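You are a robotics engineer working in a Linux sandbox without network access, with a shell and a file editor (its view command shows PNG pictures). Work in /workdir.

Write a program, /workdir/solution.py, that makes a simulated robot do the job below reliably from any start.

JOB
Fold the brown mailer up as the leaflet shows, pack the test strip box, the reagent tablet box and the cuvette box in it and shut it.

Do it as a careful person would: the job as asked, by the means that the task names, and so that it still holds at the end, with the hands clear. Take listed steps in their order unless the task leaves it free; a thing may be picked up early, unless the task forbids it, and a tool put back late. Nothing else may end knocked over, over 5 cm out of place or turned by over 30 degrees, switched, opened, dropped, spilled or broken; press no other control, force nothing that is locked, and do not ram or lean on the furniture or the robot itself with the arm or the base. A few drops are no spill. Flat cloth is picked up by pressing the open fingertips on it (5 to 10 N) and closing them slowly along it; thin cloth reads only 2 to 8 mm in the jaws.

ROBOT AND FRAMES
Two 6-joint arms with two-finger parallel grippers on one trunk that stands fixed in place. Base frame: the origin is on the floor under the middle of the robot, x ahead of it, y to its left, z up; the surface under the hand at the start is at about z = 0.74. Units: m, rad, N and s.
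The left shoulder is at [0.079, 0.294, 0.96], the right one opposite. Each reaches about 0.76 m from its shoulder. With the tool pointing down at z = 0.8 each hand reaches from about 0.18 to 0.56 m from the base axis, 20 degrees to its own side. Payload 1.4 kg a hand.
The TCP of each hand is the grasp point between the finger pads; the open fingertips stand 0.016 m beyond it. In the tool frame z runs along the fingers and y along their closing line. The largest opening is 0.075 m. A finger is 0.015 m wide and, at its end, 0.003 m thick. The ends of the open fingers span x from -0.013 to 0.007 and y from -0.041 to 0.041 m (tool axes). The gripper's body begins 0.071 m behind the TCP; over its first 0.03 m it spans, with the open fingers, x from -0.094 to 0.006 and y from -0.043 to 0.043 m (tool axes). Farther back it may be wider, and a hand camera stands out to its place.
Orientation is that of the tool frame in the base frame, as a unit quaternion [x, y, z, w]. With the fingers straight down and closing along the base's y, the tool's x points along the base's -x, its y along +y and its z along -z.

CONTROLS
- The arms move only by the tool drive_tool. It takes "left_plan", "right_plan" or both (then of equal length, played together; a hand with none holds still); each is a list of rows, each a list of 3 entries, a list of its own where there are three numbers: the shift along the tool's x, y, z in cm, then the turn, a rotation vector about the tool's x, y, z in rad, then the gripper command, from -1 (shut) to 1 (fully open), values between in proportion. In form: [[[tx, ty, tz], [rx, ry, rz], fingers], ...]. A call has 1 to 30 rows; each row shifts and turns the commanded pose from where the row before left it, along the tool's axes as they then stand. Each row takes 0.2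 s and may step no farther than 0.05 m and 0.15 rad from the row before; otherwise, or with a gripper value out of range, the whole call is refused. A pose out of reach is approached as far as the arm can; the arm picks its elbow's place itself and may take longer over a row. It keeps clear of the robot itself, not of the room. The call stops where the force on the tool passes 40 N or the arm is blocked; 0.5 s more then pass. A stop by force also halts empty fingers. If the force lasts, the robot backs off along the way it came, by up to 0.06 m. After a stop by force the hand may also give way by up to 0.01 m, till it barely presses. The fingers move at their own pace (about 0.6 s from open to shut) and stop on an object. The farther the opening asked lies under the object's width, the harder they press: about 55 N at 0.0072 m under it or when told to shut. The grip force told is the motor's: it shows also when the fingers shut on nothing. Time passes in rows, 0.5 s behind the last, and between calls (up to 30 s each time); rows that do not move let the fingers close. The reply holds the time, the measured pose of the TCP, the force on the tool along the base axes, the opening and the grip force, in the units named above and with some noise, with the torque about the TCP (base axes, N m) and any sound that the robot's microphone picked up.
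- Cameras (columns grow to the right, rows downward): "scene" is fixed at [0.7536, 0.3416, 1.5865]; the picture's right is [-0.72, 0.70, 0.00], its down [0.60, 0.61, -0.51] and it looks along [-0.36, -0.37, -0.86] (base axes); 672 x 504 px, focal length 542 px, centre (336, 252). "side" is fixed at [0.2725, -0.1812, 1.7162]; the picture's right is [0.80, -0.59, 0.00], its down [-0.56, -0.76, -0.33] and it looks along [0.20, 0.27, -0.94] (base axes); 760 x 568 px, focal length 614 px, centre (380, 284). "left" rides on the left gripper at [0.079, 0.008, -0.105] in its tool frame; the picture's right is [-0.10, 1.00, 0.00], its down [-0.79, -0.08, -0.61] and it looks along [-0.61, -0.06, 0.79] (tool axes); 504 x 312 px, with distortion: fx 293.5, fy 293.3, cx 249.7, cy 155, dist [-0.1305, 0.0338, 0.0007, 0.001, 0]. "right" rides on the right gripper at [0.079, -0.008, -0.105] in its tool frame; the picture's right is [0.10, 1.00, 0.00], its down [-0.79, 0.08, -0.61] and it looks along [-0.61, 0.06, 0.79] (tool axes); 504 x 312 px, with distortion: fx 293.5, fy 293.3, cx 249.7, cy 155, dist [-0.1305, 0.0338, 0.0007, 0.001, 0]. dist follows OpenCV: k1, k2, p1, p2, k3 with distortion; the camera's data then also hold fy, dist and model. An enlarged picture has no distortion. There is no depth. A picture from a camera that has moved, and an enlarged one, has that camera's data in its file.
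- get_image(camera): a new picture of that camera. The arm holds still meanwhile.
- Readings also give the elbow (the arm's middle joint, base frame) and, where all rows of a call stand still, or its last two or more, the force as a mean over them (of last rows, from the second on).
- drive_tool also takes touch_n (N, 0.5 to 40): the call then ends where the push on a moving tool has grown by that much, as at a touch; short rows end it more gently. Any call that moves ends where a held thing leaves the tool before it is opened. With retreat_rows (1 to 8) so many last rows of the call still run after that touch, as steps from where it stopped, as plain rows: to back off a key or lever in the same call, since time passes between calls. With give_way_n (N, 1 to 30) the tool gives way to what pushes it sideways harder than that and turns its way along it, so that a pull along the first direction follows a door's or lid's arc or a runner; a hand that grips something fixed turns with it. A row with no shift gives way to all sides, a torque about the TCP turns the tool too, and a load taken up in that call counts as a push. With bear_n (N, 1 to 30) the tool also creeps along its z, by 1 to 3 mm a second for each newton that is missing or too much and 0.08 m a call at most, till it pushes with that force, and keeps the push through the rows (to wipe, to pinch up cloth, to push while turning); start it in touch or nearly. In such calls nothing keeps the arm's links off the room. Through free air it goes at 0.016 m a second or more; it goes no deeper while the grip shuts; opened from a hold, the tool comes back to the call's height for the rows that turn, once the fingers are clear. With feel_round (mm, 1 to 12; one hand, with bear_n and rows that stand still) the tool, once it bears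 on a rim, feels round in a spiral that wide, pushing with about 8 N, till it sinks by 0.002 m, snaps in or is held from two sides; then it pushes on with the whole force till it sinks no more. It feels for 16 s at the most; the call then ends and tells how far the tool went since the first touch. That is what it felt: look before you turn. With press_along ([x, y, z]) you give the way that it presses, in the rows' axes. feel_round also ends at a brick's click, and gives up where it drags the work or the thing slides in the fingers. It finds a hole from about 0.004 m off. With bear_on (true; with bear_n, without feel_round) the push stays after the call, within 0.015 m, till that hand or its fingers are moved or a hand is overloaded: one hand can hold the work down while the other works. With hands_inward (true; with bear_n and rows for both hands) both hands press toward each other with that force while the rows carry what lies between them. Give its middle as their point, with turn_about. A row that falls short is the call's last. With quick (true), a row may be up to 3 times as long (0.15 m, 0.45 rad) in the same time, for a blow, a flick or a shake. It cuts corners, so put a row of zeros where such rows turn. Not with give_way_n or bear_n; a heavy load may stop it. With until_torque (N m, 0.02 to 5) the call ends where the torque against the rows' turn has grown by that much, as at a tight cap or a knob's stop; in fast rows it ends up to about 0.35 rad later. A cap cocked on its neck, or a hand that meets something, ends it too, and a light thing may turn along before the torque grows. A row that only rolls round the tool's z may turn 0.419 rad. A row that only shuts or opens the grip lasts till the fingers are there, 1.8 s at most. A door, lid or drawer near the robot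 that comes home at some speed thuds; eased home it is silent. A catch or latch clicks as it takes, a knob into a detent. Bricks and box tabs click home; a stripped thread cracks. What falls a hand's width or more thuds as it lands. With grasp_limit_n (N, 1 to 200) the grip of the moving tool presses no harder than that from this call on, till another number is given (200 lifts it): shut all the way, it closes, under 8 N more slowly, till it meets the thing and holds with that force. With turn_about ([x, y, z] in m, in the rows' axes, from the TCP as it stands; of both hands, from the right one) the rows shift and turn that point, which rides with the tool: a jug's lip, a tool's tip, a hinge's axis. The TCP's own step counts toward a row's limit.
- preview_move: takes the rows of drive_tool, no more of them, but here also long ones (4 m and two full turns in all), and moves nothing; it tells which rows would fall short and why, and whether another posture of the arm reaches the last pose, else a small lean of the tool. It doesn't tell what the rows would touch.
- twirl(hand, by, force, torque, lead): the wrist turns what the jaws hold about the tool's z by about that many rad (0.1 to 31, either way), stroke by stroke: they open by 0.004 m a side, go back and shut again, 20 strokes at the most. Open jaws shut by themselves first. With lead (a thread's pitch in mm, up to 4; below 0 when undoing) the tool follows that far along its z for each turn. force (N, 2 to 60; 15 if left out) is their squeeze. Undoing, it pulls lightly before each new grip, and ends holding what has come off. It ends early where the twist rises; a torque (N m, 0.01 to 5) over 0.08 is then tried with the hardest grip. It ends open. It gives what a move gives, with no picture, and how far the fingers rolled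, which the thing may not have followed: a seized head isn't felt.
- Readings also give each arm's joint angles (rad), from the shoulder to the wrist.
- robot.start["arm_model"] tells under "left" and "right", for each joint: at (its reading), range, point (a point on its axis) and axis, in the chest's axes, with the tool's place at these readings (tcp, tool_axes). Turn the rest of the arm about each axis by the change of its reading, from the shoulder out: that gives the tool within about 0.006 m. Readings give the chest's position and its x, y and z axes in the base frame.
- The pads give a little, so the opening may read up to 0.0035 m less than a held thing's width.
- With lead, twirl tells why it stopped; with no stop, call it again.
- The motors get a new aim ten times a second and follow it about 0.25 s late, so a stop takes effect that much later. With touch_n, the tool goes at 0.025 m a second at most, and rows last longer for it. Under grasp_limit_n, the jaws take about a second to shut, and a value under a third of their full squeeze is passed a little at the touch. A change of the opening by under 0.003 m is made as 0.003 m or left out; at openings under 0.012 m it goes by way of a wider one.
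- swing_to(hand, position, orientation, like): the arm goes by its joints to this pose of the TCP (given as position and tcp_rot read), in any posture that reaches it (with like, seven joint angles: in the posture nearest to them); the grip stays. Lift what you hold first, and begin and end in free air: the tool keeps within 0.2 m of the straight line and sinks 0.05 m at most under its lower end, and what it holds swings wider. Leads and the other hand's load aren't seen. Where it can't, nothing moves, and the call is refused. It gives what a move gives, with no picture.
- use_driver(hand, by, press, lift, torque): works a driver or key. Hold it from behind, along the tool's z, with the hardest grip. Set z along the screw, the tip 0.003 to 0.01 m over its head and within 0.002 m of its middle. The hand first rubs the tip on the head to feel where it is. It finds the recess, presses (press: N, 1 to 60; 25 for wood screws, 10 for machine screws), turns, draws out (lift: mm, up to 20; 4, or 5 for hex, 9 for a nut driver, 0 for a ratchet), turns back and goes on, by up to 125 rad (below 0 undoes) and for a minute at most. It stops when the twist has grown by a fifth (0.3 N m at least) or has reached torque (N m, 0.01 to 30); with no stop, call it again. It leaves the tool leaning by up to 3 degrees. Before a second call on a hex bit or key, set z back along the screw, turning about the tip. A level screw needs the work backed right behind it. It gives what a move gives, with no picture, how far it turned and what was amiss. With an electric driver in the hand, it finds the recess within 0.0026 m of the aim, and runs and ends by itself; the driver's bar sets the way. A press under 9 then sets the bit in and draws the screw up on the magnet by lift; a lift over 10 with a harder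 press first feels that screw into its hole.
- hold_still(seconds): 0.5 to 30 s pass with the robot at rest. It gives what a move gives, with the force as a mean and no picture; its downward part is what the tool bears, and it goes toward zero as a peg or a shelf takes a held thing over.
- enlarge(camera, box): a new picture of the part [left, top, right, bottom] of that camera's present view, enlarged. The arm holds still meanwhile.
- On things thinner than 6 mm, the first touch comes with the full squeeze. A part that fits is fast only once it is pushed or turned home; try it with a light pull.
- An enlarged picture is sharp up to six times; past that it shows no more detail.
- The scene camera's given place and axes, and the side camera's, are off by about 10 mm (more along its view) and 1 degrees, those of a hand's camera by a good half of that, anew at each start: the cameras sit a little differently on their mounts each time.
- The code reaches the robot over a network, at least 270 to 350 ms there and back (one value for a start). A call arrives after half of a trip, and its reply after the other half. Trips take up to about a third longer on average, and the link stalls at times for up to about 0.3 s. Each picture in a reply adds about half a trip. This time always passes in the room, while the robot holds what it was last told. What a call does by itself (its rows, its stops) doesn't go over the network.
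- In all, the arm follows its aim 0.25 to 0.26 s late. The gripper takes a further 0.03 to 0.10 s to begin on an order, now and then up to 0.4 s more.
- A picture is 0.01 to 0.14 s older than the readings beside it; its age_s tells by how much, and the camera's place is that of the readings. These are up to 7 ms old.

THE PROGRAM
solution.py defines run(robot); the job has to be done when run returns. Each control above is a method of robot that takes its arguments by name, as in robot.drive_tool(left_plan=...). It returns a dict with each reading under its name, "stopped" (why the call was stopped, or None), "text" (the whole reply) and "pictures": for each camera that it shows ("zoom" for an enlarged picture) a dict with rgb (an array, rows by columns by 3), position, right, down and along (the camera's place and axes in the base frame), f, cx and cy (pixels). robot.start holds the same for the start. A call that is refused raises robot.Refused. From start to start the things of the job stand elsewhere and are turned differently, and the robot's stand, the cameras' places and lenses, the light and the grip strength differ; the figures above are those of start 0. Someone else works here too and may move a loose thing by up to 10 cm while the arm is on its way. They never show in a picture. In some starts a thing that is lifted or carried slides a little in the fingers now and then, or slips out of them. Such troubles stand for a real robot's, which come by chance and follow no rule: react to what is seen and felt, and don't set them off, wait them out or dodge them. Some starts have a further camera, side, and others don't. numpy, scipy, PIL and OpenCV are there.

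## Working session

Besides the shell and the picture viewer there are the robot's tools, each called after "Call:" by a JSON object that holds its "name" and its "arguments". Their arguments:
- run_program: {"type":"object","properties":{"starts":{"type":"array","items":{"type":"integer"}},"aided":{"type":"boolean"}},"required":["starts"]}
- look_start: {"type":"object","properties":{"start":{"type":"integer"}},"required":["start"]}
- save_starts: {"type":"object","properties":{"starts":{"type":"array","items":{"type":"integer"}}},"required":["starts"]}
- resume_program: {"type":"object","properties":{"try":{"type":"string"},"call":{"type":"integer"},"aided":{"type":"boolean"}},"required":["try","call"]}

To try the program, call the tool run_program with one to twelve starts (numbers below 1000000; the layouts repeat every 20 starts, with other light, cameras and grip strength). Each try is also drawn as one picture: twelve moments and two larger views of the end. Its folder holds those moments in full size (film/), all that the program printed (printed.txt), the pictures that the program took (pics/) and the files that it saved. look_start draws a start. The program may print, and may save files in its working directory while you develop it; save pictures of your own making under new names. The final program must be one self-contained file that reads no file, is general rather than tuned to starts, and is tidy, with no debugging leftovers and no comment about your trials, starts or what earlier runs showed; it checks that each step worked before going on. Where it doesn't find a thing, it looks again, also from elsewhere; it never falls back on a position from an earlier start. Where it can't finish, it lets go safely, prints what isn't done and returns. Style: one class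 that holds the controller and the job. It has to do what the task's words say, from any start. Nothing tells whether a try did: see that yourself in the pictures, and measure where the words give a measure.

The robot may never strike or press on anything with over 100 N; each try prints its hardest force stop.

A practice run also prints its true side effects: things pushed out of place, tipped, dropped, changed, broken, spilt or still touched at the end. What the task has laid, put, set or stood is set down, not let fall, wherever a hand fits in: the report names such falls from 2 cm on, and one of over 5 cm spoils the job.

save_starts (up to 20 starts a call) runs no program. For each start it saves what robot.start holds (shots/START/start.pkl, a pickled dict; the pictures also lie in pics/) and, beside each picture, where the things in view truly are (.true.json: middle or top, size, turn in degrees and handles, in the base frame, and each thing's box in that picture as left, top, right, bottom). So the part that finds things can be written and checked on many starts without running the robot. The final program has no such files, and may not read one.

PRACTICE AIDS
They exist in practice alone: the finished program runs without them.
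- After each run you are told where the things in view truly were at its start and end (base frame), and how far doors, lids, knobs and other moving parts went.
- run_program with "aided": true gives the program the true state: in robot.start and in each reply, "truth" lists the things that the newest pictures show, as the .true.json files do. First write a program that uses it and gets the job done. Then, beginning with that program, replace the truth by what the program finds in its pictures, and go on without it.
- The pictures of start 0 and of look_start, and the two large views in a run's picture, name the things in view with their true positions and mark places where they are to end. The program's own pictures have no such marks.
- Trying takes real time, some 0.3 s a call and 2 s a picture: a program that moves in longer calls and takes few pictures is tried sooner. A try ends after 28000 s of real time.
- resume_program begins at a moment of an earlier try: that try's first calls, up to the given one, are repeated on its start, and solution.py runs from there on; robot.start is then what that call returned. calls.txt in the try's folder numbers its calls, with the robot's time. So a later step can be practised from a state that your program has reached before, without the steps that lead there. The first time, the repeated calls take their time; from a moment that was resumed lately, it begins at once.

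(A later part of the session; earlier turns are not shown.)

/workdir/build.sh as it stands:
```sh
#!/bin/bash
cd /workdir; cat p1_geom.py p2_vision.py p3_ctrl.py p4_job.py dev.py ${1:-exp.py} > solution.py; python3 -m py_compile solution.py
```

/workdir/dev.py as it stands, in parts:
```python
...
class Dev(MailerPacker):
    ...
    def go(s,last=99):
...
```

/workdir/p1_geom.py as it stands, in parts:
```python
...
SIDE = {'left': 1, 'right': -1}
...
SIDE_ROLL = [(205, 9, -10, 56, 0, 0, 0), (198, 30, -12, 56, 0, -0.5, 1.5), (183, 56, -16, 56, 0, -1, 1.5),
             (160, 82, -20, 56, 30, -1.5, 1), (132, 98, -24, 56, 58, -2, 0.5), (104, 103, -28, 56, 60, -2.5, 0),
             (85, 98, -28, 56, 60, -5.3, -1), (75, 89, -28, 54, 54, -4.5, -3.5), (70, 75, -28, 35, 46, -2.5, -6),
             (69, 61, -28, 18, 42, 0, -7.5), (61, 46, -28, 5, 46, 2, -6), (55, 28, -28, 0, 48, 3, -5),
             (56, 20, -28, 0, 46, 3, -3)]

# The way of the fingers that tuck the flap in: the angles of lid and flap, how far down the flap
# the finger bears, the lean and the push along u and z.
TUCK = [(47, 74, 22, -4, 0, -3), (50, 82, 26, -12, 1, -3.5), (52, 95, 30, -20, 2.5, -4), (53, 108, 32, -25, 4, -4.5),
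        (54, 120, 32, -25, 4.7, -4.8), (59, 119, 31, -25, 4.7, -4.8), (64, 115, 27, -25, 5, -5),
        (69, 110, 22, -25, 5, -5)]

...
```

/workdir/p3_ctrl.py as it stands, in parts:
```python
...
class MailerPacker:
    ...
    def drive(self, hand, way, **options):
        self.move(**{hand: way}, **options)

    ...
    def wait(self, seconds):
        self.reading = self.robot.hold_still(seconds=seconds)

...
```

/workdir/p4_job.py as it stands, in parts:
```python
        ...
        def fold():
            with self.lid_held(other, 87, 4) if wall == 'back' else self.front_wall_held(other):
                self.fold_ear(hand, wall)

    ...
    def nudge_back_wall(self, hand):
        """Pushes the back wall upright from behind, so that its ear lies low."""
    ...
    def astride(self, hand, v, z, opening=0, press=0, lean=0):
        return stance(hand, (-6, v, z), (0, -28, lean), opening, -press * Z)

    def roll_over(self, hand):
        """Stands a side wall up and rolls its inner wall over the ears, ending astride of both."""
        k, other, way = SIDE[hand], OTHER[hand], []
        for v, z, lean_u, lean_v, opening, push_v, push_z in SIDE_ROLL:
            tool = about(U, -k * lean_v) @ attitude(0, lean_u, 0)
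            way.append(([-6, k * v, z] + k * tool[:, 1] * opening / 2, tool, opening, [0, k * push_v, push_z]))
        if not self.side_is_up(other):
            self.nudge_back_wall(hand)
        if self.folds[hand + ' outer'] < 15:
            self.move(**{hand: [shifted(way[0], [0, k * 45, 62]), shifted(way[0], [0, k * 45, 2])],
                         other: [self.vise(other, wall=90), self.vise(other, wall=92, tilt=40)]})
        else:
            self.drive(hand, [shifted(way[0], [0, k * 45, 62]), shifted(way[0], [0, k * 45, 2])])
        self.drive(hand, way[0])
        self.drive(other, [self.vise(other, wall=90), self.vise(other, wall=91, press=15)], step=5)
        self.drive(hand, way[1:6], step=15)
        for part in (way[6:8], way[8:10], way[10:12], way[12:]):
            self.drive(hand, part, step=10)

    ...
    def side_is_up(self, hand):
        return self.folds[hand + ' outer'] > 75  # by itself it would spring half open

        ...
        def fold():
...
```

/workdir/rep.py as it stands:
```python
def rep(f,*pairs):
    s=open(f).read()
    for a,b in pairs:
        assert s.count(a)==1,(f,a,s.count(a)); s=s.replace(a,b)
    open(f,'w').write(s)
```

View /workdir/v/m.png

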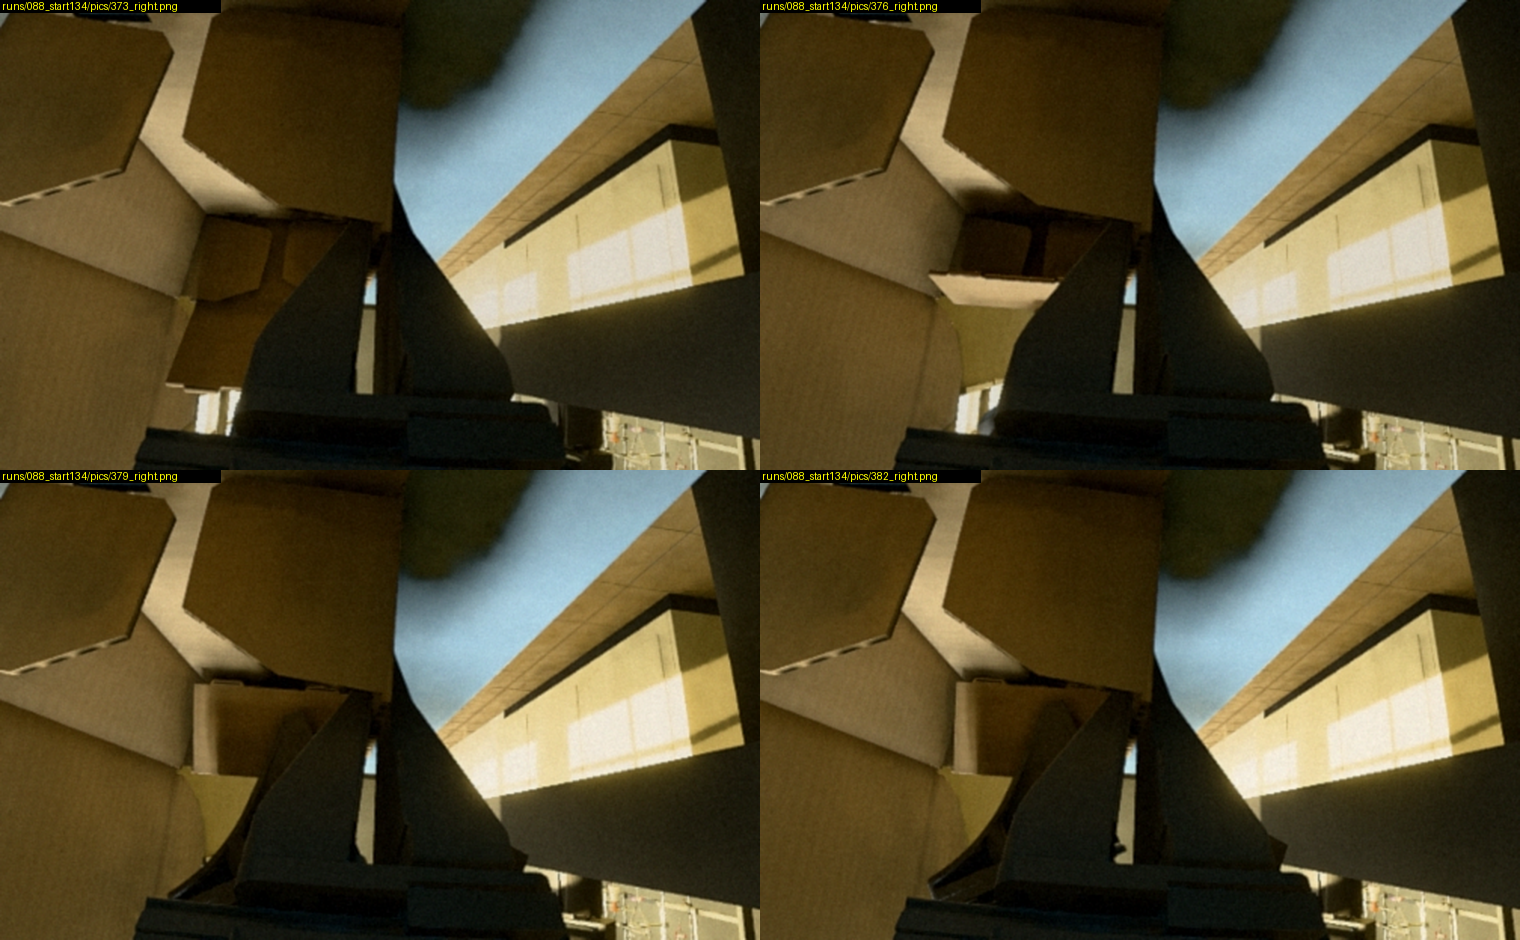

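```bash
cd /workdir; sed -n 40,55p p1_geom.py; cp -r p1_geom.py p3_ctrl.py p4_job.py old/ 2>/dev/null
cat > /tmp/e.py <<'E'
from rep import rep
rep('p1_geom.py',("""             (56, 20, -28, 0, 46, 3, -3)]
""","""             (56, 20, -28, 0, 46, 3, -3)]

# The same for a wall that is still curled from a first try: the lower finger keeps it upright.
CURLED_ROLL = SIDE_ROLL[:6] + [(80, 97, -28, 56, 60, -3, 0), (69, 89, -28, 54, 54, -4.5, -1),
                               (63, 73, -28, 35, 46, -4.5, -2), (61, 59, -28, 18, 42, -3.5, -4),
                               (61, 46, -28, 5, 40, -2, -5), (63, 30, -28, 0, 38, 0, -4), (66, 21, -28, 0, 36, 0, -2)]
"""))
rep('p4_job.py',("""        for v, z, lean_u, lean_v, opening, push_v, push_z in SIDE_ROLL:
""","""        roll = CURLED_ROLL if self.folds[hand + ' top'] + self.folds[hand + ' inner'] > 70 else SIDE_ROLL
        for v, z, lean_u, lean_v, opening, push_v, push_z in roll:
"""))
E
PYTHONPATH=. python3 /tmp/e.py
cat > exp.py <<'E'
def run(robot):
    d=Dev(robot,('085_start134',351)); d.next=11
    d.go(12)
E
./build.sh
```

```text
# Postures of the left hand for taking pictures: the fingertips' place, then heading and leans.
CALIBRATION = [((-40, 130, 160), (0, 0, 0)), ((0, 170, 70), (0, 0, 25)), ((110, 130, 60), (0, -20, 15)),
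               ((30, 170, 80), (-90, 0, 0)), ((0, 125, 100), (45, 0, 10)), ((-50, 125, 70), (-20, -12, 0))]
OVERVIEW = [((300, 200, 230), (0, 0, 10)), ((400, 130, 200), (0, -15, 10)), ((300, 350, 230), (-60, 0, 10))]
SEARCH = [((385, 250, 210), (-90, -10, 0)), ((385, 395, 210), (-90, -10, 0)), ((400, 400, 200), (0, -15, 0)),
          ((300, 430, 220), (0, 8, 0)), ((330, 340, 220), (70, -10, 0))]
WATCH = [((-30, 160, 170), (0, -10, 20)), ((10, 170, 170), (-90, -10, 10)), ((-40, 190, 110), (-45, 0, 15))]

# The way of the finger that rolls a side wall: v, z, the leans, the opening and the push along v and z.
SIDE_ROLL = [(205, 9, -10, 56, 0, 0, 0), (198, 30, -12, 56, 0, -0.5, 1.5), (183, 56, -16, 56, 0, -1, 1.5),
             (160, 82, -20, 56, 30, -1.5, 1), (132, 98, -24, 56, 58, -2, 0.5), (104, 103, -28, 56, 60, -2.5, 0),
             (85, 98, -28, 56, 60, -5.3, -1), (75, 89, -28, 54, 54, -4.5, -3.5), (70, 75, -28, 35, 46, -2.5, -6),
             (69, 61, -28, 18, 42, 0, -7.5), (61, 46, -28, 5, 46, 2, -6), (55, 28, -28, 0, 48, 3, -5),
             (56, 20, -28, 0, 46, 3, -3)]
```

Call:
{"name": "resume_program", "arguments": {"try": "085_start134", "call": 351, "aided": true}}

```text
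start 134: the program ran to its end; ended at 891 s after 129 calls; force stops 3, the hardest at 43 N; side effects: none; picture: runs/090_start134/film.png
truly, at the start (base frame, m): brown mailer middle [0.413, -0.045, 0.741], turned -88.0 degrees; test strip box middle [0.427, 0.297, 0.748], turned -49.0 degrees; brown mailer inside top [0.417, -0.045, 0.743], turned -88.0 degrees; reagent tablet box middle [0.573, 0.173, 0.749], turned 158.0 degrees; cuvette box middle [0.584, -0.242, 0.748], turned 28.0 degrees; brown mailer front wall middle [0.329, -0.048, 0.741], turned to 0.0 degrees (shut 90.0, open 0.0); brown mailer right front ear middle [0.334, -0.166, 0.741], turned to -0.0 degrees (shut 90.0, open 0.0); brown mailer left front ear middle [0.326, 0.071, 0.741], turned to -0.0 degrees (shut 90.0, open 0.0); brown mailer right outer wall middle [0.417, -0.174, 0.741], turned to -0.0 degrees (shut 90.0, open 0.0); brown mailer left wall top middle [0.407, 0.118, 0.741], turned to 0.0 degrees (shut 90.0, open 0.0); brown mailer left inner wall middle [0.406, 0.151, 0.741], turned to 0.0 degrees (shut 90.0, open 0.0); brown mailer left outer wall middle [0.409, 0.084, 0.741], turned to -0.0 degrees (shut 90.0, open 0.0); brown mailer right wall top middle [0.419, -0.208, 0.741], turned to 0.0 degrees (shut 90.0, open 0.0); brown mailer right inner wall middle [0.42, -0.241, 0.741], turned to 0.0 degrees (shut 90.0, open 0.0); brown mailer back wall middle [0.498, -0.042, 0.741], turned to -0.0 degrees (shut 90.0, open 0.0); brown mailer right back ear middle [0.5, -0.161, 0.741], turned to 0.0 degrees (shut 90.0, open 0.0)
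truly, at the end (base frame, m): brown mailer middle [0.373, 0.009, 0.741], turned -89.0 degrees; test strip box middle [0.374, 0.432, 0.748], turned -90.0 degrees; brown mailer inside top [0.377, 0.009, 0.743], turned -89.0 degrees; reagent tablet box middle [0.48, 0.432, 0.749], turned 90.0 degrees; cuvette box middle [0.373, -0.43, 0.748], turned 89.0 degrees; brown mailer left wall top middle [0.37, 0.145, 0.793], turned to 35.8 degrees (shut 90.0, open 0.0); brown mailer left inner wall middle [0.37, 0.117, 0.807], turned to 72.4 degrees (shut 90.0, open 0.0); brown mailer left lid wing middle [0.425, 0.119, 0.855], turned to 8.5 degrees (shut 90.0, open 0.0); brown mailer right lid wing middle [0.433, -0.099, 0.855], turned to 0.1 degrees (shut 90.0, open 0.0); brown mailer right inner wall middle [0.377, -0.187, 0.743], turned to -0.0 degrees (shut 90.0, open 0.0); brown mailer left outer wall middle [0.37, 0.126, 0.766], turned to 51.9 degrees (shut 90.0, open 0.0); brown mailer right wall top middle [0.376, -0.154, 0.742], turned to 0.6 degrees (shut 90.0, open 0.0); brown mailer right front ear middle [0.342, -0.088, 0.772], turned to 87.4 degrees (shut 90.0, open 0.0); brown mailer left front ear middle [0.338, 0.104, 0.772], turned to 88.8 degrees (shut 90.0, open 0.0); brown mailer right outer wall middle [0.375, -0.12, 0.742], turned to 0.6 degrees (shut 90.0, open 0.0); brown mailer left back ear middle [0.403, 0.106, 0.772], turned to 86.6 degrees (shut 90.0, open 0.0)
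truly, parts that move: brown mailer front wall turns from 90 (shut) to 0 (open) degrees: 0 at the start, 0 to 91.5 on the way, 85.6 at the end; brown mailer right front ear turns from 90 (shut) to 0 (open) degrees: -0 at the start, -0 to 87.6 on the way, 87.4 at the end; brown mailer left front ear turns from 90 (shut) to 0 (open) degrees: -0 at the start, -0 to 90.2 on the way, 88.8 at the end; brown mailer right outer wall turns from 90 (shut) to 0 (open) degrees: -0 at the start, -0 to 3.2 on the way, 0.6 at the end; brown mailer left wall top turns from 90 (shut) to 0 (open) degrees: 0 at the start, 0 to 70.5 on the way, 35.8 at the end; brown mailer left inner wall turns from 90 (shut) to 0 (open) degrees: 0 at the start, 0 to 123.2 on the way, 72.4 at the end; brown mailer left outer wall turns from 90 (shut) to 0 (open) degrees: -0 at the start, -0 to 90.5 on the way, 51.9 at the end; brown mailer right wall top turns from 90 (shut) to 0 (open) degrees: 0 at the start, 0 to 0.8 on the way, 0.6 at the end
```

```bash
cd /workdir; cat runs/090_start134/log.txt | grep -v survey: | cut -c1-200
```

```text
== 11 roll the left wall: call 351 t 663 real 252
  #352 front_wall_held:1235 |r [-56 -54  34] e[0.4 0.3 0.7] F[-3 -1  1] g36.0 > front=86 rfe=88 lfe=90 lt=36 li=72 lo=52 back=80 rbe=90 lbe=87 lw=10 lid=6
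  #353 front_wall_held:1236 |r [-56 -53  34] e[0.2 0.8 0.7] F[0 0 0] g2.4 > 
  #354 front_wall_held:1239 |r [-55 -57  32] e[ 0.6 -2.6 -1.5] F[ 1  3 12] g2.4 > front=88
S #360 [374.3   6.9   0.6] err [ 1.2  1.1 -0.3] front=88 rfe=88 lfe=90 lt=36(53) li=72(91) lo=52 back=80 rbe=90(93) lbe=87(90) lw=10(13) lid=6
  #361 nudge_back_wall:1294 |l [92 81 39] e[0.1 0.5 0.9] F[0 0 0] g0.0 > U=-1
  #362 nudge_back_wall:1295 |l [56 79 39] e[-4.4 -1.1 -1.5] F[1 1 1] g0.0 > back=91 lw=5 U=-3
  #363 nudge_back_wall:1296 |l [ 80 169  61] e[ 0.2 -0.8  1.1] F[-5  0  1] g0.0 > back=88 lw=9
  #364 roll_over:1314 |l [ -6 251  13] e[-0.   0.9  2.2] F[-1  0  2] g0.0 > 
  #365 roll_over:1315 |l [ -6 206   9] e[-0.2  0.7 -0.4] F[ 1  2 -2] g0.0 > 
  #366 roll_over:1316 |r [-54 -56  32] e[-0.8 -1.5 -1.8] F[-2 -2 13] g2.4 > front=91 U=-1
  #367 roll_over:1317 |l [ -7 118  80] e[-1.4 -3.1  2.2] F[0 1 1] g61.0 > lo=57
  #368 roll_over:1319 |l [-8 85 68] e[-2.1 -0.3  0.9] F[1 3 2] g54.0 > lo=90 lbe=90
  #369 roll_over:1319 |l [-9 79 53] e[-2.8 -1.8  0.6] F[-2  3  0] g42.2 > 
  #370 roll_over:1319 |l [-10  83  29] e[-4.2  0.9 -1.5] F[0 0 1] g38.4 > lt=48 li=97 lo=87
  #371 roll_over:1319 |l [-8 84 21] e[-2.1  0.  -0.1] F[0 0 3] g35.5 > lt=50 li=101
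  #372 snap_in:1324 |l [-8 86 21] e[-1.7 -0.5 -0.6] F[ 2 -3 -2] g31.7 > li=103 lo=88
  #373 snap_in:1326 |l [-7 95 23] e[-0.7  1.8 -0.3] F[ 1 -2  0] g8.4 > lt=58 li=121 lo=90
  #374 snap_in:1333 |l [-7 95 22] e[-0.6  1.2 -0.7] F[ 1 -2  1] g8.4 > 
  #375 snap_in:1333 |l [-8 95 21] e[-2.5  0.9 -1.1] F[-1  1 11] g8.4 > 
  #376 snap_in:1333 |l [-9 96 20] e[-3.   1.9 -0.3] F[-4  2 22] g8.4 > 
  #377 snap_in:1333 |l [-11  97  16] e[-5.3  3.1 -1. ] F[-4  1 26] g8.4 > lt=60 li=120
  #378 snap_in:1333 |l [-13  99  14] e[-7.3  4.8 -0.1] F[-5  3 33] g8.4 > 
  #381 snap_in:1333 |l [-5 95 22] e[ 0.9  1.4 10.9] F[ 0 -2  4] g8.4 > U=1
X let_go Interrupted('stopped in row 2 (left hand): the force on the tool passed its limit at 43 N (the readings are from after the stop); the commanded pose is now the measured one')
  #382 let_go:776 |l [319 101 109] e[-1.2  0.2 -0.9] F[ 2 -1  0] g56.4 > lt=36 li=72 lo=52 back=86
  #383 let_go:776 |r [ 323 -107  112] e[-0.4 -1.2 -1.7] F[-2 -1 -1] g26.4 > front=86 lbe=87
S #394 [374.9   8.9   0.6] err [ 0.8  1.  -0.2] front=86 rfe=88 lfe=89 lt=36(60) li=72(50) lo=52 back=86 rbe=90(93) lbe=87(90) lw=9(13) lid=5
  #395 front_wall_held:1235 |r [-56 -54  33] e[-0.2  0.5 -0.6] F[-3 -2  1] g36.0 > 
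  #396 front_wall_held:1236 |r [-56 -53  32] e[ 0.5  1.3 -1.1] F[-2 -1  1] g2.4 > 
  #397 front_wall_held:1239 |r [-55 -57  31] e[ 0.2 -2.7 -2.8] F[2 4 9] g2.4 > front=87
S #403 [376.4   8.6   0.7] err [ 1.4  0.7 -0.2] front=87 rfe=88 lfe=89 lt=36(60) li=72(50) lo=52 back=86 rbe=90(93) lbe=87(90) lw=9(13) lid=5
  #404 nudge_back_wall:1294 |l [92 79 40] e[ 0.4 -1.1  2.1] F[2 1 1] g0.0 > U=-1
  #405 nudge_back_wall:1295 |l [55 79 41] e[-4.7 -1.   0.5] F[-1  1  2] g0.0 > front=90 back=90 lw=7 floor=2
  #406 nudge_back_wall:1296 |l [ 79 171  61] e[-0.6  0.7  0.7] F[-4 -2  2] g0.0 > front=87 back=87 lw=8 floor=0
  #407 roll_over:1314 |l [ -6 249  11] e[ 0.4 -0.9  0.4] F[-2 -2  2] g0.0 > 
  #408 roll_over:1315 |l [ -5 204   8] e[ 0.5 -0.7 -1.3] F[ 2  1 -2] g0.0 > 
  #409 roll_over:1316 |r [-54 -57  31] e[-0.4 -3.  -2.9] F[ 1  1 13] g2.4 > front=91 V=-2
  #410 roll_over:1317 |l [ -9 117  81] e[-3.3 -3.7  2.7] F[ 1  0 -1] g61.0 > lo=55
  #411 roll_over:1319 |l [-9 82 69] e[-3.1 -2.5  1.9] F[-1  2 -2] g54.0 > lo=90 lbe=90
  #412 roll_over:1319 |l [-9 78 53] e[-2.6 -3.3  0.7] F[-1  2 -1] g42.2 > lo=88 back=86
  #413 roll_over:1319 |l [-10  83  29] e[-3.6  0.9 -1.3] F[-1  2  2] g36.5 > lt=49 li=100
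  #414 roll_over:1319 |l [-8 84 21] e[-2.3 -0.1  0.3] F[-3  2  2] g36.5 > lt=50 li=103
  #415 snap_in:1324 |l [-7 83 23] e[-0.6 -2.9  0.5] F[ 2 -2 -1] g32.4 > 
  #416 snap_in:1326 |l [-6 92 24] e[-0.5 -1.1  0.9] F[-3  2 -2] g9.6 > lt=57 li=121 lo=90
  #417 snap_in:1333 |l [-6 93 24] e[ 0.2 -1.   0.8] F[-2 -2  0] g8.4 > lt=58
  #418 snap_in:1333 |l [-7 93 23] e[-1.1 -0.6  0.5] F[-2 -1 10] g8.4 > 
  #419 snap_in:1333 |l [-9 94 21] e[-2.5 -0.2  1.1] F[-6  1 22] g8.4 > lt=60 li=120
  #420 snap_in:1333 |l [-11  95  17] e[-5.1  1.5  0.4] F[-3  0 26] g8.4 > 
  #421 snap_in:1333 |l [-13  97  15] e[-6.6  3.   1.2] F[-4  1 33] g8.4 > 
  #424 snap_in:1333 |l [-4 93 22] e[ 1.8 -0.9 10.8] F[-4  1  5] g8.4 > lt=62 li=118 U=1
X let_go Interrupted('stopped in row 2 (left hand): the force on the tool passed its limit at 41 N (the readings are from after the stop); the commanded pose is now the measured one')
  #425 let_go:776 |l [322 102 107] e[-0.   0.6 -2.1] F[ 1  1 -2] g56.4 > lt=36 li=72 lo=52
  #426 let_go:776 |r [ 325 -105  113] e[-0.3 -0.4  0. ] F[ 0  0 -3] g26.4 > front=86 lbe=87
S #437 [376.9   8.3   0.7] err [ 0.8  1.5 -0.1] front=86 rfe=88 lfe=89 lt=36(61) li=72(48) lo=52 back=86 rbe=89(93) lbe=87(90) lw=8(13) lid=5
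  #438 front_wall_held:1235 |r [-57 -54  33] e[-1.3  0.1 -0.1] F[-4 -1  1] g36.0 > V=-1
  #439 front_wall_held:1236 |r [-56 -54  34] e[-0.1  0.3  0.8] F[0 0 1] g2.4 > 
  #440 front_wall_held:1239 |r [-56 -56  32] e[-0.6 -2.  -1.6] F[ 0  2 15] g2.4 > front=87
S #446 [377.    8.3   0.7] err [ 1.   1.5 -0.2] front=87 rfe=87 lfe=89 lt=36(61) li=72(48) lo=52 back=86 rbe=89(93) lbe=87(90) lw=9(13) lid=5
  #447 nudge_back_wall:1294 |l [91 80 39] e[-0.8  0.2  1. ] F[1 1 0] g0.0 > V=-1
  #448 nudge_back_wall:1295 |l [56 79 40] e[-4.5 -1.1  0.1] F[ 6  2 -1] g0.0 > front=90 back=90 floor=2 U=-2
  #449 nudge_back_wall:1296 |l [ 79 170  60] e[-0.6 -0.3  0.2] F[-4 -3  1] g0.0 > front=88 back=88 floor=0
  #450 roll_over:1314 |l [ -7 251  14] e[-0.8  1.   3.4] F[-2 -1  2] g0.0 > 
  #451 roll_over:1315 |l [ -7 205  11] e[-1.  -0.4  1.6] F[ 1  2 -2] g0.0 > 
  #452 roll_over:1316 |r [-54 -56  32] e[-0.6 -1.6 -1.9] F[-2 -2 17] g2.4 > front=91 back=86
  #453 roll_over:1317 |l [ -9 118  81] e[-3.3 -2.6  2.6] F[ 2  1 -1] g61.0 > lo=55
  #454 roll_over:1319 |l [-9 84 69] e[-2.7 -1.3  2.1] F[-2  3  1] g54.0 > lo=90 lbe=90
  #455 roll_over:1319 |l [-9 78 52] e[-3.  -2.9 -0.1] F[-2  4  2] g42.2 > 
  #456 roll_over:1319 |l [-10  82  28] e[-3.8  0.4 -1.7] F[-3  3  2] g36.2 > lt=48 li=99 lo=87
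  #457 roll_over:1319 |l [-7 83 21] e[-1.3 -0.6 -0.2] F[-4  1  2] g36.2 > li=102
  #458 snap_in:1324 |l [-7 84 21] e[-0.8 -1.6 -0.6] F[0 0 0] g32.4 > lt=50 li=104
  #459 snap_in:1326 |l [-6 94 24] e[-0.3  0.6  0.6] F[ 1 -1  0] g8.6 > lt=58 li=121 lo=90
  #460 snap_in:1333 |l [-6 94 23] e[0.2 0.  0.2] F[-2  0  0] g8.4 > 
  #461 snap_in:1333 |l [-8 94 22] e[-1.7  0.3 -0.1] F[-1  0 12] g8.4 > 
  #462 snap_in:1333 |l [-9 95 21] e[-2.6  0.6  0.8] F[-2  0 23] g8.4 > lt=60 li=120
  #463 snap_in:1333 |l [-12  97  17] e[-5.7  3.2 -0.5] F[-2  1 26] g8.4 > 
  #464 snap_in:1333 |l [-12  98  15] e[-6.4  3.8  0.9] F[-5  2 34] g8.4 > li=119
  #467 snap_in:1333 |l [-4 94 22] e[ 1.9  0.4 10.5] F[0 0 2] g8.4 > lt=62 U=1
X let_go Interrupted('stopped in row 2 (left hand): the force on the tool passed its limit at 40 N (the readings are from after the stop); the commanded pose is now the measured one')
  #468 let_go:776 |l [323 100 109] e[-0.8 -1.5 -0.2] F[ 1  1 -2] g56.4 > lt=36 li=72 lo=52
  #469 let_go:776 |r [ 324 -107  113] e[-1.  -1.9 -1.5] F[ 4  2 -1] g26.4 > front=86 lbe=87
S #480 [377.2   9.    0.9] err [0.2 1.2 0. ] front=86 rfe=87 lfe=89 lt=36(57) li=72(53) lo=52 back=86 rbe=89(93) lbe=87(90) lw=8(13) lid=5
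X FAILED roll the left wall Trouble('stopped in row 2 (left hand): the force on the tool passed its limit at 40 N (the readings are from after the stop); the commanded pose is now the measured one')
```

```bash
cd /workdir; grep -H "^X" runs/085_start*/log.txt | cut -c1-150; for s in 132 133 135 136 137 138 139 120 122 124 128; do echo "--$s"; grep "snap_in:1327" runs/085_start$s/log.txt | sed -E 's/snap_in:1327 //; s/e\[[^]]*\]//' | awk '{printf "%s ;", $0} END{print ""}' | sed -E 's/  +/ /g; s/[a-zA-Z]+=-?[0-9]+ ?//g; s/\|[lr] \[ ?-?[0-9]+ +-?[0-9]+ +([0-9]+)\]/z\1/g; s/F\[ ?-?[0-9]+ +-?[0-9]+ +(-?[0-9]+)\]/F\1/g; s/g[0-9.]+//g; s/>//g' | cut -c1-600; done
```

```text
runs/085_start120/log.txt:X let_go Interrupted('stopped in row 2 (right hand): the force on the tool passed its limit at 41 N (the readings are from a
runs/085_start122/log.txt:X let_go Interrupted('stopped in row 2 (right hand): the force on the tool passed its limit at 42 N (the readings are from a
runs/085_start122/log.txt:X FAILED shut the lid Trouble('it did not take')
runs/085_start124/log.txt:X let_go Slipped('stopped in row 18 (right hand): the held thing left the tool; the commanded pose is now the measured one')
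runs/085_start133/log.txt:X let_go Interrupted('the reagent tablet box was missed')
runs/085_start134/log.txt:X let_go Interrupted('stopped in row 4 (left hand): the force on the tool passed its limit at 54 N (the readings are from af
runs/085_start134/log.txt:X let_go Interrupted('stopped in row 4 (left hand): the force on the tool passed its limit at 49 N (the readings are from af
runs/085_start134/log.txt:X FAILED roll the left wall Trouble('stopped in row 4 (left hand): the force on the tool passed its limit at 49 N (the readi
runs/085_start135/log.txt:X let_go Slipped('stopped in row 9 (left hand): the held thing left the tool; the commanded pose is now the measured one')
runs/085_start136/log.txt:X let_go Interrupted('the cuvette box was missed')
runs/085_start138/log.txt:X let_go Interrupted('the cuvette box was missed')
runs/085_start139/log.txt:X let_go Interrupted('the test strip box was missed')
--132
 #312 z25 F4   ; #313 z23 F11   ; #314 z21 F16   ; #315 z18 F25   ; #316 z15 F32   ; #317 z11 F24   ; #357 z24 F-1   ; #358 z23 F15   ; #359 z22 F23   ; #360 z17 F25   ; #361 z15 F32  heard: click, click  ; #398 z24 F2   ; #399 z22 F17   ; #400 z20 F25   ; #401 z16 F25  heard: click, click  ;
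--133
 #335 z23 F2   ; #336 z22 F12   ; #337 z20 F19   ; #338 z17 F26  heard: click, click  ; #376 z23 F0   ; #377 z21 F12   ; #378 z20 F24   ; #379 z15 F25   ; #380 z13 F34  heard: click, click  ;
--135
 #345 z25 F3   ; #346 z24 F13   ; #347 z22 F22   ; #348 z18 F25  heard: click, click  ; #385 z24 F3   ; #386 z22 F11   ; #387 z20 F21   ; #388 z16 F26  heard: click, click  ;
--136
 #347 z24 F5   ; #348 z22 F14   ; #349 z21 F22   ; #350 z16 F28   ; #351 z14 F31  heard: click, click  ; #388 z24 F1   ; #389 z22 F11   ; #390 z21 F23   ; #391 z17 F26   ; #392 z13 F31  heard: click, click  ;
--137
 #314 z24 F2   ; #315 z22 F12   ; #316 z21 F23   ; #317 z17 F26   ; #318 z14 F31  heard: click, click  ; #355 z24 F3   ; #356 z23 F12   ; #357 z22 F21   ; #358 z17 F26   ; #359 z14 F30  heard: click, click  ;
--138
 #322 z24 F4   ; #323 z23 F14   ; #324 z21 F24   ; #325 z17 F26   ; #326 z15 F35  heard: click, click  ; #363 z23 F1   ; #364 z21 F11   ; #365 z20 F21   ; #366 z15 F26   ; #367 z13 F33  heard: click, click  ;
--139
 #325 z23 F1   ; #326 z21 F14   ; #327 z21 F22   ; #328 z16 F25   ; #329 z14 F30  heard: click, click  ; #366 z24 F2   ; #367 z23 F14   ; #368 z21 F23   ; #369 z17 F27  heard: click, click  ;
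--120
 #327 z24 F4   ; #328 z22 F15   ; #329 z21 F24   ; #330 z17 F27   ; #331 z14 F31  heard: click, click  ; #369 z24 F2   ; #370 z22 F12   ; #371 z21 F22   ; #372 z16 F26   ; #373 z14 F32   ; #376 z22 F6   ;
--122
 #318 z25 F3   ; #319 z24 F16   ; #320 z21 F25   ; #321 z16 F26  heard: click, click  ; #359 z22 F0   ; #360 z21 F6   ; #361 z19 F17   ; #362 z16 F26   ; #363 z13 F31   ; #366 z21 F3   ;
--124
 #308 z24 F5   ; #309 z23 F12   ; #310 z21 F22   ; #311 z17 F26   ; #312 z14 F32  heard: click, click  ; #349 z24 F3   ; #350 z22 F15   ; #351 z21 F22   ; #352 z16 F27  heard: click, click  ;
--128
 #331 z24 F1   ; #332 z22 F16   ; #333 z21 F20   ; #334 z17 F26  heard: click, click  ; #371 z23 F1   ; #372 z22 F12   ; #373 z20 F22   ; #374 z17 F26  heard: click, click  ;
```

```bash
cd /workdir; grep -A6 "#371 snap" runs/085_start120/log.txt | cut -c1-200; grep "^S #38" runs/085_start120/log.txt | cut -c1-250; grep -B8 -A6 "#362 snap" runs/085_start122/log.txt | cut -c1-200; grep "^S #37" runs/085_start122/log.txt | cut -c1-250; grep -c . runs/085_start120/log.txt; grep -A4 "^== 12" runs/085_start120/log.txt | head -1;  grep "^== 13" runs/085_start12[02]/log.txt
```

```text
  #371 snap_in:1327 |r [ -8 -93  21] e[-2.5  0.6  0.6] F[-2  0 22] g8.8 > 
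  #372 snap_in:1327 |r [-11 -96  16] e[-5.  -1.9 -1. ] F[-3 -1 26] g8.6 > 
  #373 snap_in:1327 |r [-12 -97  14] e[-6.  -3.   0.1] F[-7 -2 32] g8.8 > rt=76 ri=105
  #376 snap_in:1327 |r [ -5 -93  22] e[ 1.3  1.5 11. ] F[-1  1  6] g8.8 > rt=81 ro=90 ri=100 TH=1
X let_go Interrupted('stopped in row 2 (right hand): the force on the tool passed its limit at 41 N (the readings are from after the stop); the commanded pose is now the measured one')
  #377 let_go:771 |r [327 -84 109] e[-0.4  0.5 -0.7] F[ 1  1 -2] g56.3 > 
  #378 let_go:771 |l [338 121 113] e[-0.7  0.1 -0.6] F[-1  0 -1] g26.4 > 
  #354 snap_in:1318 |r [-10 -88  20] e[-3.8 -1.8 -1.7] F[ 2  3 -4] g30.2 > ro=90 ri=56
  #355 snap_in:1320 |r [-10 -91  22] e[-3.9  2.  -1.3] F[ 0 -1  1] g22.9 > rt=95 ri=66
  #356 snap_in:1320 |r [ -9 -93  22] e[-3.3 -0.1 -1. ] F[-2 -2  2] g19.4 > ro=89 rt=86 ri=80 V=-4
  #357 snap_in:1320 |r [ -9 -95  23] e[-3.1 -1.7 -0.4] F[-1 -2  4] g13.9 > rt=74 ri=98 U=5
  #358 snap_in:1320 |r [ -9 -96  23] e[-2.8 -3.2 -0.3] F[-2  0  4] g11.9 > rt=70 ri=106
  #359 snap_in:1327 |r [ -9 -97  22] e[-3.1 -3.2 -1.2] F[-2 -3  0] g8.7 > ro=90 rt=75
  #360 snap_in:1327 |r [-11 -98  21] e[-4.5 -3.8 -1.2] F[-1 -1  6] g8.7 > 
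  #361 snap_in:1327 |r [-11 -98  19] e[-5.4 -4.2 -0.8] F[-2 -1 17] g8.7 > 
  #362 snap_in:1327 |r [-12 -99  16] e[-6.4 -5.4 -0.9] F[-4 -3 26] g8.7 > ri=105
  #363 snap_in:1327 |r [ -14 -102   13] e[-8.4 -7.6 -1.1] F[-6 -3 31] g9.0 > rt=78 ri=102
  #366 snap_in:1327 |r [ -7 -99  21] e[-1.3 -5.1  9.9] F[1 0 3] g9.0 > rt=80 ri=100
X let_go Interrupted('stopped in row 2 (right hand): the force on the tool passed its limit at 42 N (the readings are from after the stop); the commanded pose is now the measured one')
  #367 let_go:771 |r [ 341 -102  108] e[ 0.1  0.4 -0.9] F[ 1  0 -2] g55.4 > ri=99
  #368 let_go:771 |l [330 107 114] e[-1.2  0.9 -1.4] F[ 0 -1 -2] g25.5 > 
  #369 survey:885 |l [-30 160 170] e[ 0.2 -0.3  0.3] F[-2  0 -2] g74.5 |r [ -30 -160  170] e[-0.5 -0.5  0.3] F[-3  0 -1] g74.5 > 
S #379 [394.4  -5.2   4.1] err [ 0.5  0.5 -0.4] front=90 rfe=90 lfe=90 ro=90 rt=80(59) lo=90 ri=99(40) back=88 lt=80 rbe=90 li=99 lbe=90 lw=8(13) lid=5(8)
433
== 12 roll the right wall: call 346 t 634 real 1386
runs/085_start120/log.txt:== 13 pack the test strip box: call 393 t 713 real 1685
runs/085_start122/log.txt:== 13 pack the test strip box: call 379 t 697 real 1660
```

```bash
cd /workdir; cp old/p1_geom.py old/p4_job.py .
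cat > /tmp/e.py <<'E'
from rep import rep
rep('p1_geom.py',("""             (56, 20, -28, 0, 46, 3, -3)]
""","""             (56, 20, -28, 0, 46, 3, -3)]

# The way of the fingertips that lay a curled side wall flat again: v, z and the push along them.
UNROLL = [(52, 110, 0, 0), (55, 48, 0, 0), (78, 52, 0.5, 0), (90, 62, 2, 0), (110, 62, 2.5, 0), (132, 54, 3, -0.5),
          (155, 44, 4, -1), (185, 34, 4, -2.5), (205, 16, 2, -5), (214, 3, 0, -8)]
"""))
rep('p4_job.py',("""    def roll_over(self, hand):
""","""    def unroll(self, hand):
        \"\"\"Presses a side wall flat that a failed try has left curled; curled, its top would not fold.\"\"\"
        way = [(*self.astride(hand, v, z)[:3], [0, SIDE[hand] * push_v, push_z]) for v, z, push_v, push_z in UNROLL]
        self.drive(hand, way[0])
        self.drive(hand, way[1:], step=15)
        self.wait(6)
        self.drive(hand, [self.astride(hand, v, z) for v, z in ((200, 25), (175, 60), (165, 125))], step=25)
        self.folds.update({f'{hand} outer': 22, f'{hand} top': 15, f'{hand} inner': 30})

    def roll_over(self, hand):
"""),("""        if not self.side_is_up(other):
            self.nudge_back_wall(hand)
""","""        if self.folds[hand + ' outer'] > 35:
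            self.unroll(hand)
        if not self.side_is_up(other):
            self.nudge_back_wall(hand)
"""))
E
PYTHONPATH=. python3 /tmp/e.py; ./build.sh
```

```text
(no output)
```

Call:
{"name": "resume_program", "arguments": {"try": "085_start134", "call": 351, "aided": true}}

```text
start 134: the program ran to its end; ended at 917 s after 123 calls; force stops 3, the hardest at 54 N; side effects: none; picture: runs/091_start134/film.png
truly, at the start (base frame, m): brown mailer middle [0.413, -0.045, 0.741], turned -88.0 degrees; test strip box middle [0.427, 0.297, 0.748], turned -49.0 degrees; brown mailer inside top [0.417, -0.045, 0.743], turned -88.0 degrees; reagent tablet box middle [0.573, 0.173, 0.749], turned 158.0 degrees; cuvette box middle [0.584, -0.242, 0.748], turned 28.0 degrees; brown mailer front wall middle [0.329, -0.048, 0.741], turned to 0.0 degrees (shut 90.0, open 0.0); brown mailer right front ear middle [0.334, -0.166, 0.741], turned to -0.0 degrees (shut 90.0, open 0.0); brown mailer left front ear middle [0.326, 0.071, 0.741], turned to -0.0 degrees (shut 90.0, open 0.0); brown mailer right outer wall middle [0.417, -0.174, 0.741], turned to -0.0 degrees (shut 90.0, open 0.0); brown mailer left wall top middle [0.407, 0.118, 0.741], turned to 0.0 degrees (shut 90.0, open 0.0); brown mailer left inner wall middle [0.406, 0.151, 0.741], turned to 0.0 degrees (shut 90.0, open 0.0); brown mailer left outer wall middle [0.409, 0.084, 0.741], turned to -0.0 degrees (shut 90.0, open 0.0); brown mailer right wall top middle [0.419, -0.208, 0.741], turned to 0.0 degrees (shut 90.0, open 0.0); brown mailer right inner wall middle [0.42, -0.241, 0.741], turned to 0.0 degrees (shut 90.0, open 0.0); brown mailer back wall middle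 [0.498, -0.042, 0.741], turned to -0.0 degrees (shut 90.0, open 0.0); brown mailer right back ear middle [0.5, -0.161, 0.741], turned to 0.0 degrees (shut 90.0, open 0.0)
truly, at the end (base frame, m): brown mailer middle [0.392, 0.0, 0.741], turned -96.0 degrees; test strip box middle [0.374, 0.432, 0.748], turned -90.0 degrees; brown mailer inside top [0.396, -0.001, 0.743], turned -96.0 degrees; reagent tablet box middle [0.48, 0.432, 0.749], turned 90.0 degrees; cuvette box middle [0.373, -0.43, 0.748], turned 89.0 degrees; brown mailer left inner wall middle [0.404, 0.129, 0.822], turned to 7.4 degrees (shut 90.0, open 0.0); brown mailer left wall top middle [0.405, 0.138, 0.79], turned to 50.1 degrees (shut 90.0, open 0.0); brown mailer left lid wing middle [0.456, 0.103, 0.855], turned to 11.3 degrees (shut 90.0, open 0.0); brown mailer right inner wall middle [0.373, -0.195, 0.742], turned to -0.0 degrees (shut 90.0, open 0.0); brown mailer right lid wing middle [0.439, -0.115, 0.855], turned to 0.1 degrees (shut 90.0, open 0.0); brown mailer left outer wall middle [0.403, 0.118, 0.764], turned to 47.9 degrees (shut 90.0, open 0.0); brown mailer right wall top middle [0.376, -0.162, 0.742], turned to 0.6 degrees (shut 90.0, open 0.0); brown mailer left front ear middle [0.369, 0.098, 0.772], turned to 89.9 degrees (shut 90.0, open 0.0); brown mailer right front ear middle [0.35, -0.092, 0.772], turned to 87.4 degrees (shut 90.0, open 0.0); brown mailer right outer wall middle [0.379, -0.129, 0.742], turned to 0.4 degrees (shut 90.0, open 0.0); brown mailer left back ear middle [0.433, 0.093, 0.772], turned to 86.7 degrees (shut 90.0, open 0.0)
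truly, parts that move: brown mailer front wall turns from 90 (shut) to 0 (open) degrees: 0 at the start, 0 to 90.9 on the way, 90.8 at the end; brown mailer right front ear turns from 90 (shut) to 0 (open) degrees: -0 at the start, -0 to 87.6 on the way, 87.4 at the end; brown mailer left front ear turns from 90 (shut) to 0 (open) degrees: -0 at the start, -0 to 97.7 on the way, 89.9 at the end; brown mailer right outer wall turns from 90 (shut) to 0 (open) degrees: -0 at the start, -0 to 0.7 on the way, 0.4 at the end; brown mailer left wall top turns from 90 (shut) to 0 (open) degrees: 0 at the start, -3.5 to 95.9 on the way, 50.1 at the end; brown mailer left inner wall turns from 90 (shut) to 0 (open) degrees: 0 at the start, -45.3 to 112.2 on the way, 7.4 at the end; brown mailer left outer wall turns from 90 (shut) to 0 (open) degrees: -0 at the start, -0 to 90.6 on the way, 47.9 at the end; brown mailer right wall top turns from 90 (shut) to 0 (open) degrees: 0 at the start, 0 to 0.7 on the way, 0.6 at the end
```

```bash
cd /workdir; cat runs/091_start134/log.txt | grep -v "survey:\|front_wall_held" | cut -c1-200 | head -70
```

```text
== 11 roll the left wall: call 351 t 663 real 1
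S #360 [374.2   6.5   0.5] err [ 1.1  0.6 -0.3] front=88 rfe=88 lfe=90 lt=36(53) li=72(91) lo=52 back=80 rbe=90(93) lbe=87(90) lw=10(13) lid=6
  #361 unroll:1303 |l [ -6  51 110] e[-0.2 -0.7 -0.1] F[ 2 -1  1] g0.0 > 
  #362 unroll:1304 |l [-16 213   2] e[-9.5 -0.6 -0.9] F[-6  0 24] g0.0 > lt=-0 li=0 lo=-0
  #363 wait > 
  #364 unroll:1306 |l [ -7 165 124] e[-1.2  0.4 -0.9] F[ 2  0 -1] g0.0 > lt=11 li=18
  #365 nudge_back_wall:1293 |l [92 81 38] e[ 0.2  0.9 -0.4] F[1 0 0] g0.0 > lo=11
  #366 nudge_back_wall:1294 |l [56 79 40] e[-4.  -0.7  0.2] F[5 1 0] g0.0 > back=92 U=-2
  #367 nudge_back_wall:1295 |l [ 79 169  61] e[-0.9 -0.7  1.1] F[ 1 -1  0] g0.0 > back=88
  #368 roll_over:1323 |l [ -7 250  13] e[-0.6 -0.4  2.4] F[-1 -1  2] g0.0 > 
  #369 roll_over:1324 |l [ -7 205   9] e[-1.  -0.1  0.2] F[ 2  2 -2] g0.0 > 
  #370 roll_over:1325 |r [-54 -56  32] e[-0.4 -2.4 -1.5] F[-2 -1 16] g2.4 > front=91
  #371 roll_over:1326 |l [ -9 117  84] e[-2.8 -3.8  5.6] F[1 4 4] g60.7 > lt=53 li=46 lo=49 U=-0 V=-2
  #372 roll_over:1328 |l [-10  78  87] e[ -3.9 -12.5  19.9] F[-3  3 13] g53.5 > lt=69 li=43 lo=83 lbe=128
  #373 roll_over:1328 |l [ 3 71 69] e[  8.5 -18.3  14.2] F[-4  6 20] g39.8 > li=48 lo=78 lbe=99 lw=12 U=5 V=-5 TH=-3
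  #376 roll_over:1328 |l [28 63 68] e[ 34.4 -15.9  40.1] F[-4  1  5] g48.0 > lfe=88 lt=74 li=39 lo=72 lbe=88 lid=4 U=19 V=-12 TH=-8
X let_go Interrupted('stopped in row 4 (left hand): the force on the tool passed its limit at 54 N (the readings are from after the stop); the commanded pose is now the measured one')
  #377 let_go:775 |l [342  76 147] e[ 0.7 -1.1  0. ] F[ 0  0 -2] g55.9 > li=35 back=86 V=-10
  #378 let_go:775 |r [ 328 -107  114] e[ 0.5 -0.  -1.1] F[ 0  1 -2] g26.4 > front=86 lt=43
S #389 [392.1  -2.8  -6.2] err [ 0.   0.4 -0. ] front=86 rfe=88 lfe=88 lt=43(40) li=34(40) lo=38 back=86 rbe=90(93) lbe=88 lw=12 lid=4
S #398 [393.3  -3.1  -6. ] err [1.2 0.  0.1] front=88 rfe=88 lfe=88 lt=43(40) li=34(40) lo=38 back=86 rbe=90(93) lbe=88 lw=12 lid=4
  #399 unroll:1303 |l [ -8  54 110] e[-1.9  1.5  0.2] F[-1  2  1] g0.0 > 
  #400 unroll:1304 |l [-16 212   2] e[-10.3  -2.   -1.1] F[-4  0 18] g0.0 > lt=0 li=-0 lo=-0
  #401 wait > 
  #402 unroll:1306 |l [ -7 165 125] e[-1.2  0.4 -0.4] F[-1  1 -2] g0.0 > lt=14 li=18
  #403 nudge_back_wall:1293 |l [90 79 38] e[-2.  -0.7 -0.4] F[ 5  0 -1] g0.0 > lo=11
  #404 nudge_back_wall:1294 |l [55 79 40] e[-5.4 -0.7 -0.1] F[3 1 1] g0.0 > back=92 U=-2
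  #405 nudge_back_wall:1295 |l [ 78 168  62] e[-2.1 -1.6  1.9] F[-7 -1  2] g0.0 > back=88
  #406 roll_over:1323 |l [ -9 250  12] e[-2.6 -0.1  0.6] F[-3 -1  2] g0.0 > 
  #407 roll_over:1324 |l [ -8 204   7] e[-1.7 -0.9 -1.6] F[ 2  1 -3] g0.0 > 
  #408 roll_over:1325 |r [-54 -57  31] e[-0.5 -3.1 -2.1] F[-3  0 14] g2.4 > front=91 back=86
  #409 roll_over:1326 |l [ -7 118  83] e[-1.3 -3.   4.9] F[0 6 4] g60.7 > lt=33 li=33 lo=54
  #410 roll_over:1328 |l [-11  88  65] e[-4.7 -2.5 -1.8] F[1 2 3] g53.8 > lt=29 li=37 lo=84 U=-1
  #411 roll_over:1328 |l [-14  91  50] e[-8.1  2.  -4.4] F[-3  1  6] g41.8 > lt=49 li=70 lo=80 lbe=95
  #412 roll_over:1328 |l [-12  86  25] e[-6.2  6.9 -3.4] F[-1  1  3] g49.0 > lt=56 li=90 lo=87 back=88 lbe=89
  #413 roll_over:1328 |l [-12  87  18] e[-6.2  7.6 -2.1] F[-2  2  2] g46.1 > lt=61
  #414 snap_in:1333 |l [-10  85  22] e[-4.  -1.1 -0.3] F[ 2 -2 -1] g32.2 > lt=60 li=95
  #415 snap_in:1335 |l [-8 94 22] e[-2.4  0.7 -1. ] F[-6  3  0] g8.9 > lfe=90 lt=68 li=112 lo=90
  #416 snap_in:1342 |l [-8 94 22] e[-2.  -0.1 -0.8] F[-2  1  0] g8.6 > 
  #417 snap_in:1342 |l [-10  94  21] e[-3.6  0.4 -1.4] F[-3  1  8] g8.6 > 
  #418 snap_in:1342 |l [-11  94  19] e[-4.7  0.4 -0.5] F[ 0  1 19] g8.6 > 
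  #419 snap_in:1342 |l [-13  96  16] e[-6.8  2.3 -1.1] F[-4 -1 25] g8.6 > 
  #420 snap_in:1342 |l [-15  97  13] e[-9.2  3.2 -0.9] F[-4  1 30] g8.6 > 
  #423 snap_in:1342 |l [-7 94 21] e[-0.8  0.  10.4] F[-1  0  5] g8.6 > U=1
X let_go Interrupted('stopped in row 2 (left hand): the force on the tool passed its limit at 40 N (the readings are from after the stop); the commanded pose is now the measured one')
  #424 let_go:775 |l [348  96 109] e[-0.5 -0.4 -0.2] F[ 1  0 -2] g55.7 > lt=31 li=62 lo=51
  #425 let_go:775 |r [ 329 -110  113] e[-1.1  0.1 -1.2] F[-1  0 -2] g26.4 > front=86 lbe=87
S #436 [393.7  -2.3  -6. ] err [0.7 0.8 0.2] front=86 rfe=87 lfe=89 lt=31(53) li=62(40) lo=51 back=87 rbe=89(93) lbe=87(90) lw=11(13) lid=5
S #445 [395.2  -2.1  -5.9] err [1.1 0.1 0.3] front=87 rfe=87 lfe=89 lt=31(53) li=62(40) lo=51 back=86 rbe=89(93) lbe=87(90) lw=11(13) lid=5
  #446 unroll:1303 |l [ -7  51 110] e[-1.3 -0.6  0.4] F[-3  4 -1] g0.0 > 
  #447 unroll:1304 |l [-16 212   2] e[-10.2  -2.2  -1.4] F[-5 -1 21] g0.0 > lt=-4 li=3 lo=0
  #448 wait > 
  #449 unroll:1306 |l [ -7 163 124] e[-1.3 -1.7 -1.2] F[ 0 -1 -2] g0.0 > lt=10 li=22
  #450 nudge_back_wall:1293 |l [90 78 37] e[-2.  -1.6 -1.4] F[ 4  1 -1] g0.0 > lo=12
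  #451 nudge_back_wall:1294 |l [56 78 39] e[-4.3 -1.7 -0.7] F[ 5  0 -1] g0.0 > front=88 back=92 U=-2
  #452 nudge_back_wall:1295 |l [ 79 169  60] e[-0.8 -1.5  0.3] F[-7 -2  2] g0.0 > back=88
  #453 roll_over:1323 |l [ -7 250  13] e[-1.4  0.5  2.4] F[-3 -2  2] g0.0 > 
  #454 roll_over:1324 |l [ -7 204  10] e[-0.8 -1.1  0.8] F[ 3  2 -4] g0.0 > 
  #455 roll_over:1325 |r [-54 -55  33] e[-0.3 -1.3 -0.7] F[-2 -2 16] g2.4 > front=91 V=2
  #456 roll_over:1326 |l [ -8 117  85] e[-1.8 -4.2  7. ] F[-1  6  6] g60.7 > lt=24 li=26 lo=59 U=-0
  #457 roll_over:1328 |l [-4 80 90] e[  1.6 -10.9  22.6] F[-2  5 14] g55.2 > lt=58 li=-40 lo=90 lbe=91
  #458 roll_over:1328 |l [-5 67 71] e[  1.1 -22.1  16.8] F[-10   4  32] g46.8 > lfe=98 lt=96 li=-45 lbe=93
  #461 roll_over:1328 |l [-1 61 74] e[  4.7 -18.2  46.3] F[0 0 0] g46.8 > lfe=90 lt=80 li=28 lo=79 lbe=88
X let_go Interrupted('stopped in row 2 (left hand): the force on the tool passed its limit at 45 N (the readings are from after the stop); the commanded pose is now the measured one')
  #462 let_go:775 |l [359  98 150] e[ 0.9 -1.9  0.3] F[ 3 -2 -1] g55.9 > lt=50 li=7 back=85
  #463 let_go:775 |r [ 331 -108  114] e[-0.3 -0.1 -1.1] F[ 1  2 -2] g25.4 > lo=48
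S #474 [396.4  -0.   -5.9] err [0.4 1.1 0.3] front=91(86) rfe=87 lfe=90 lt=50(37) li=7(24) lo=48 back=85 rbe=89(93) lbe=87(90) lw=11 lid=5
X FAILED roll the left wall Trouble('stopped in row 2 (left hand): the force on the tool passed its limit at 45 N (the readings are from after the stop); the commanded pose is now the measured one')
```

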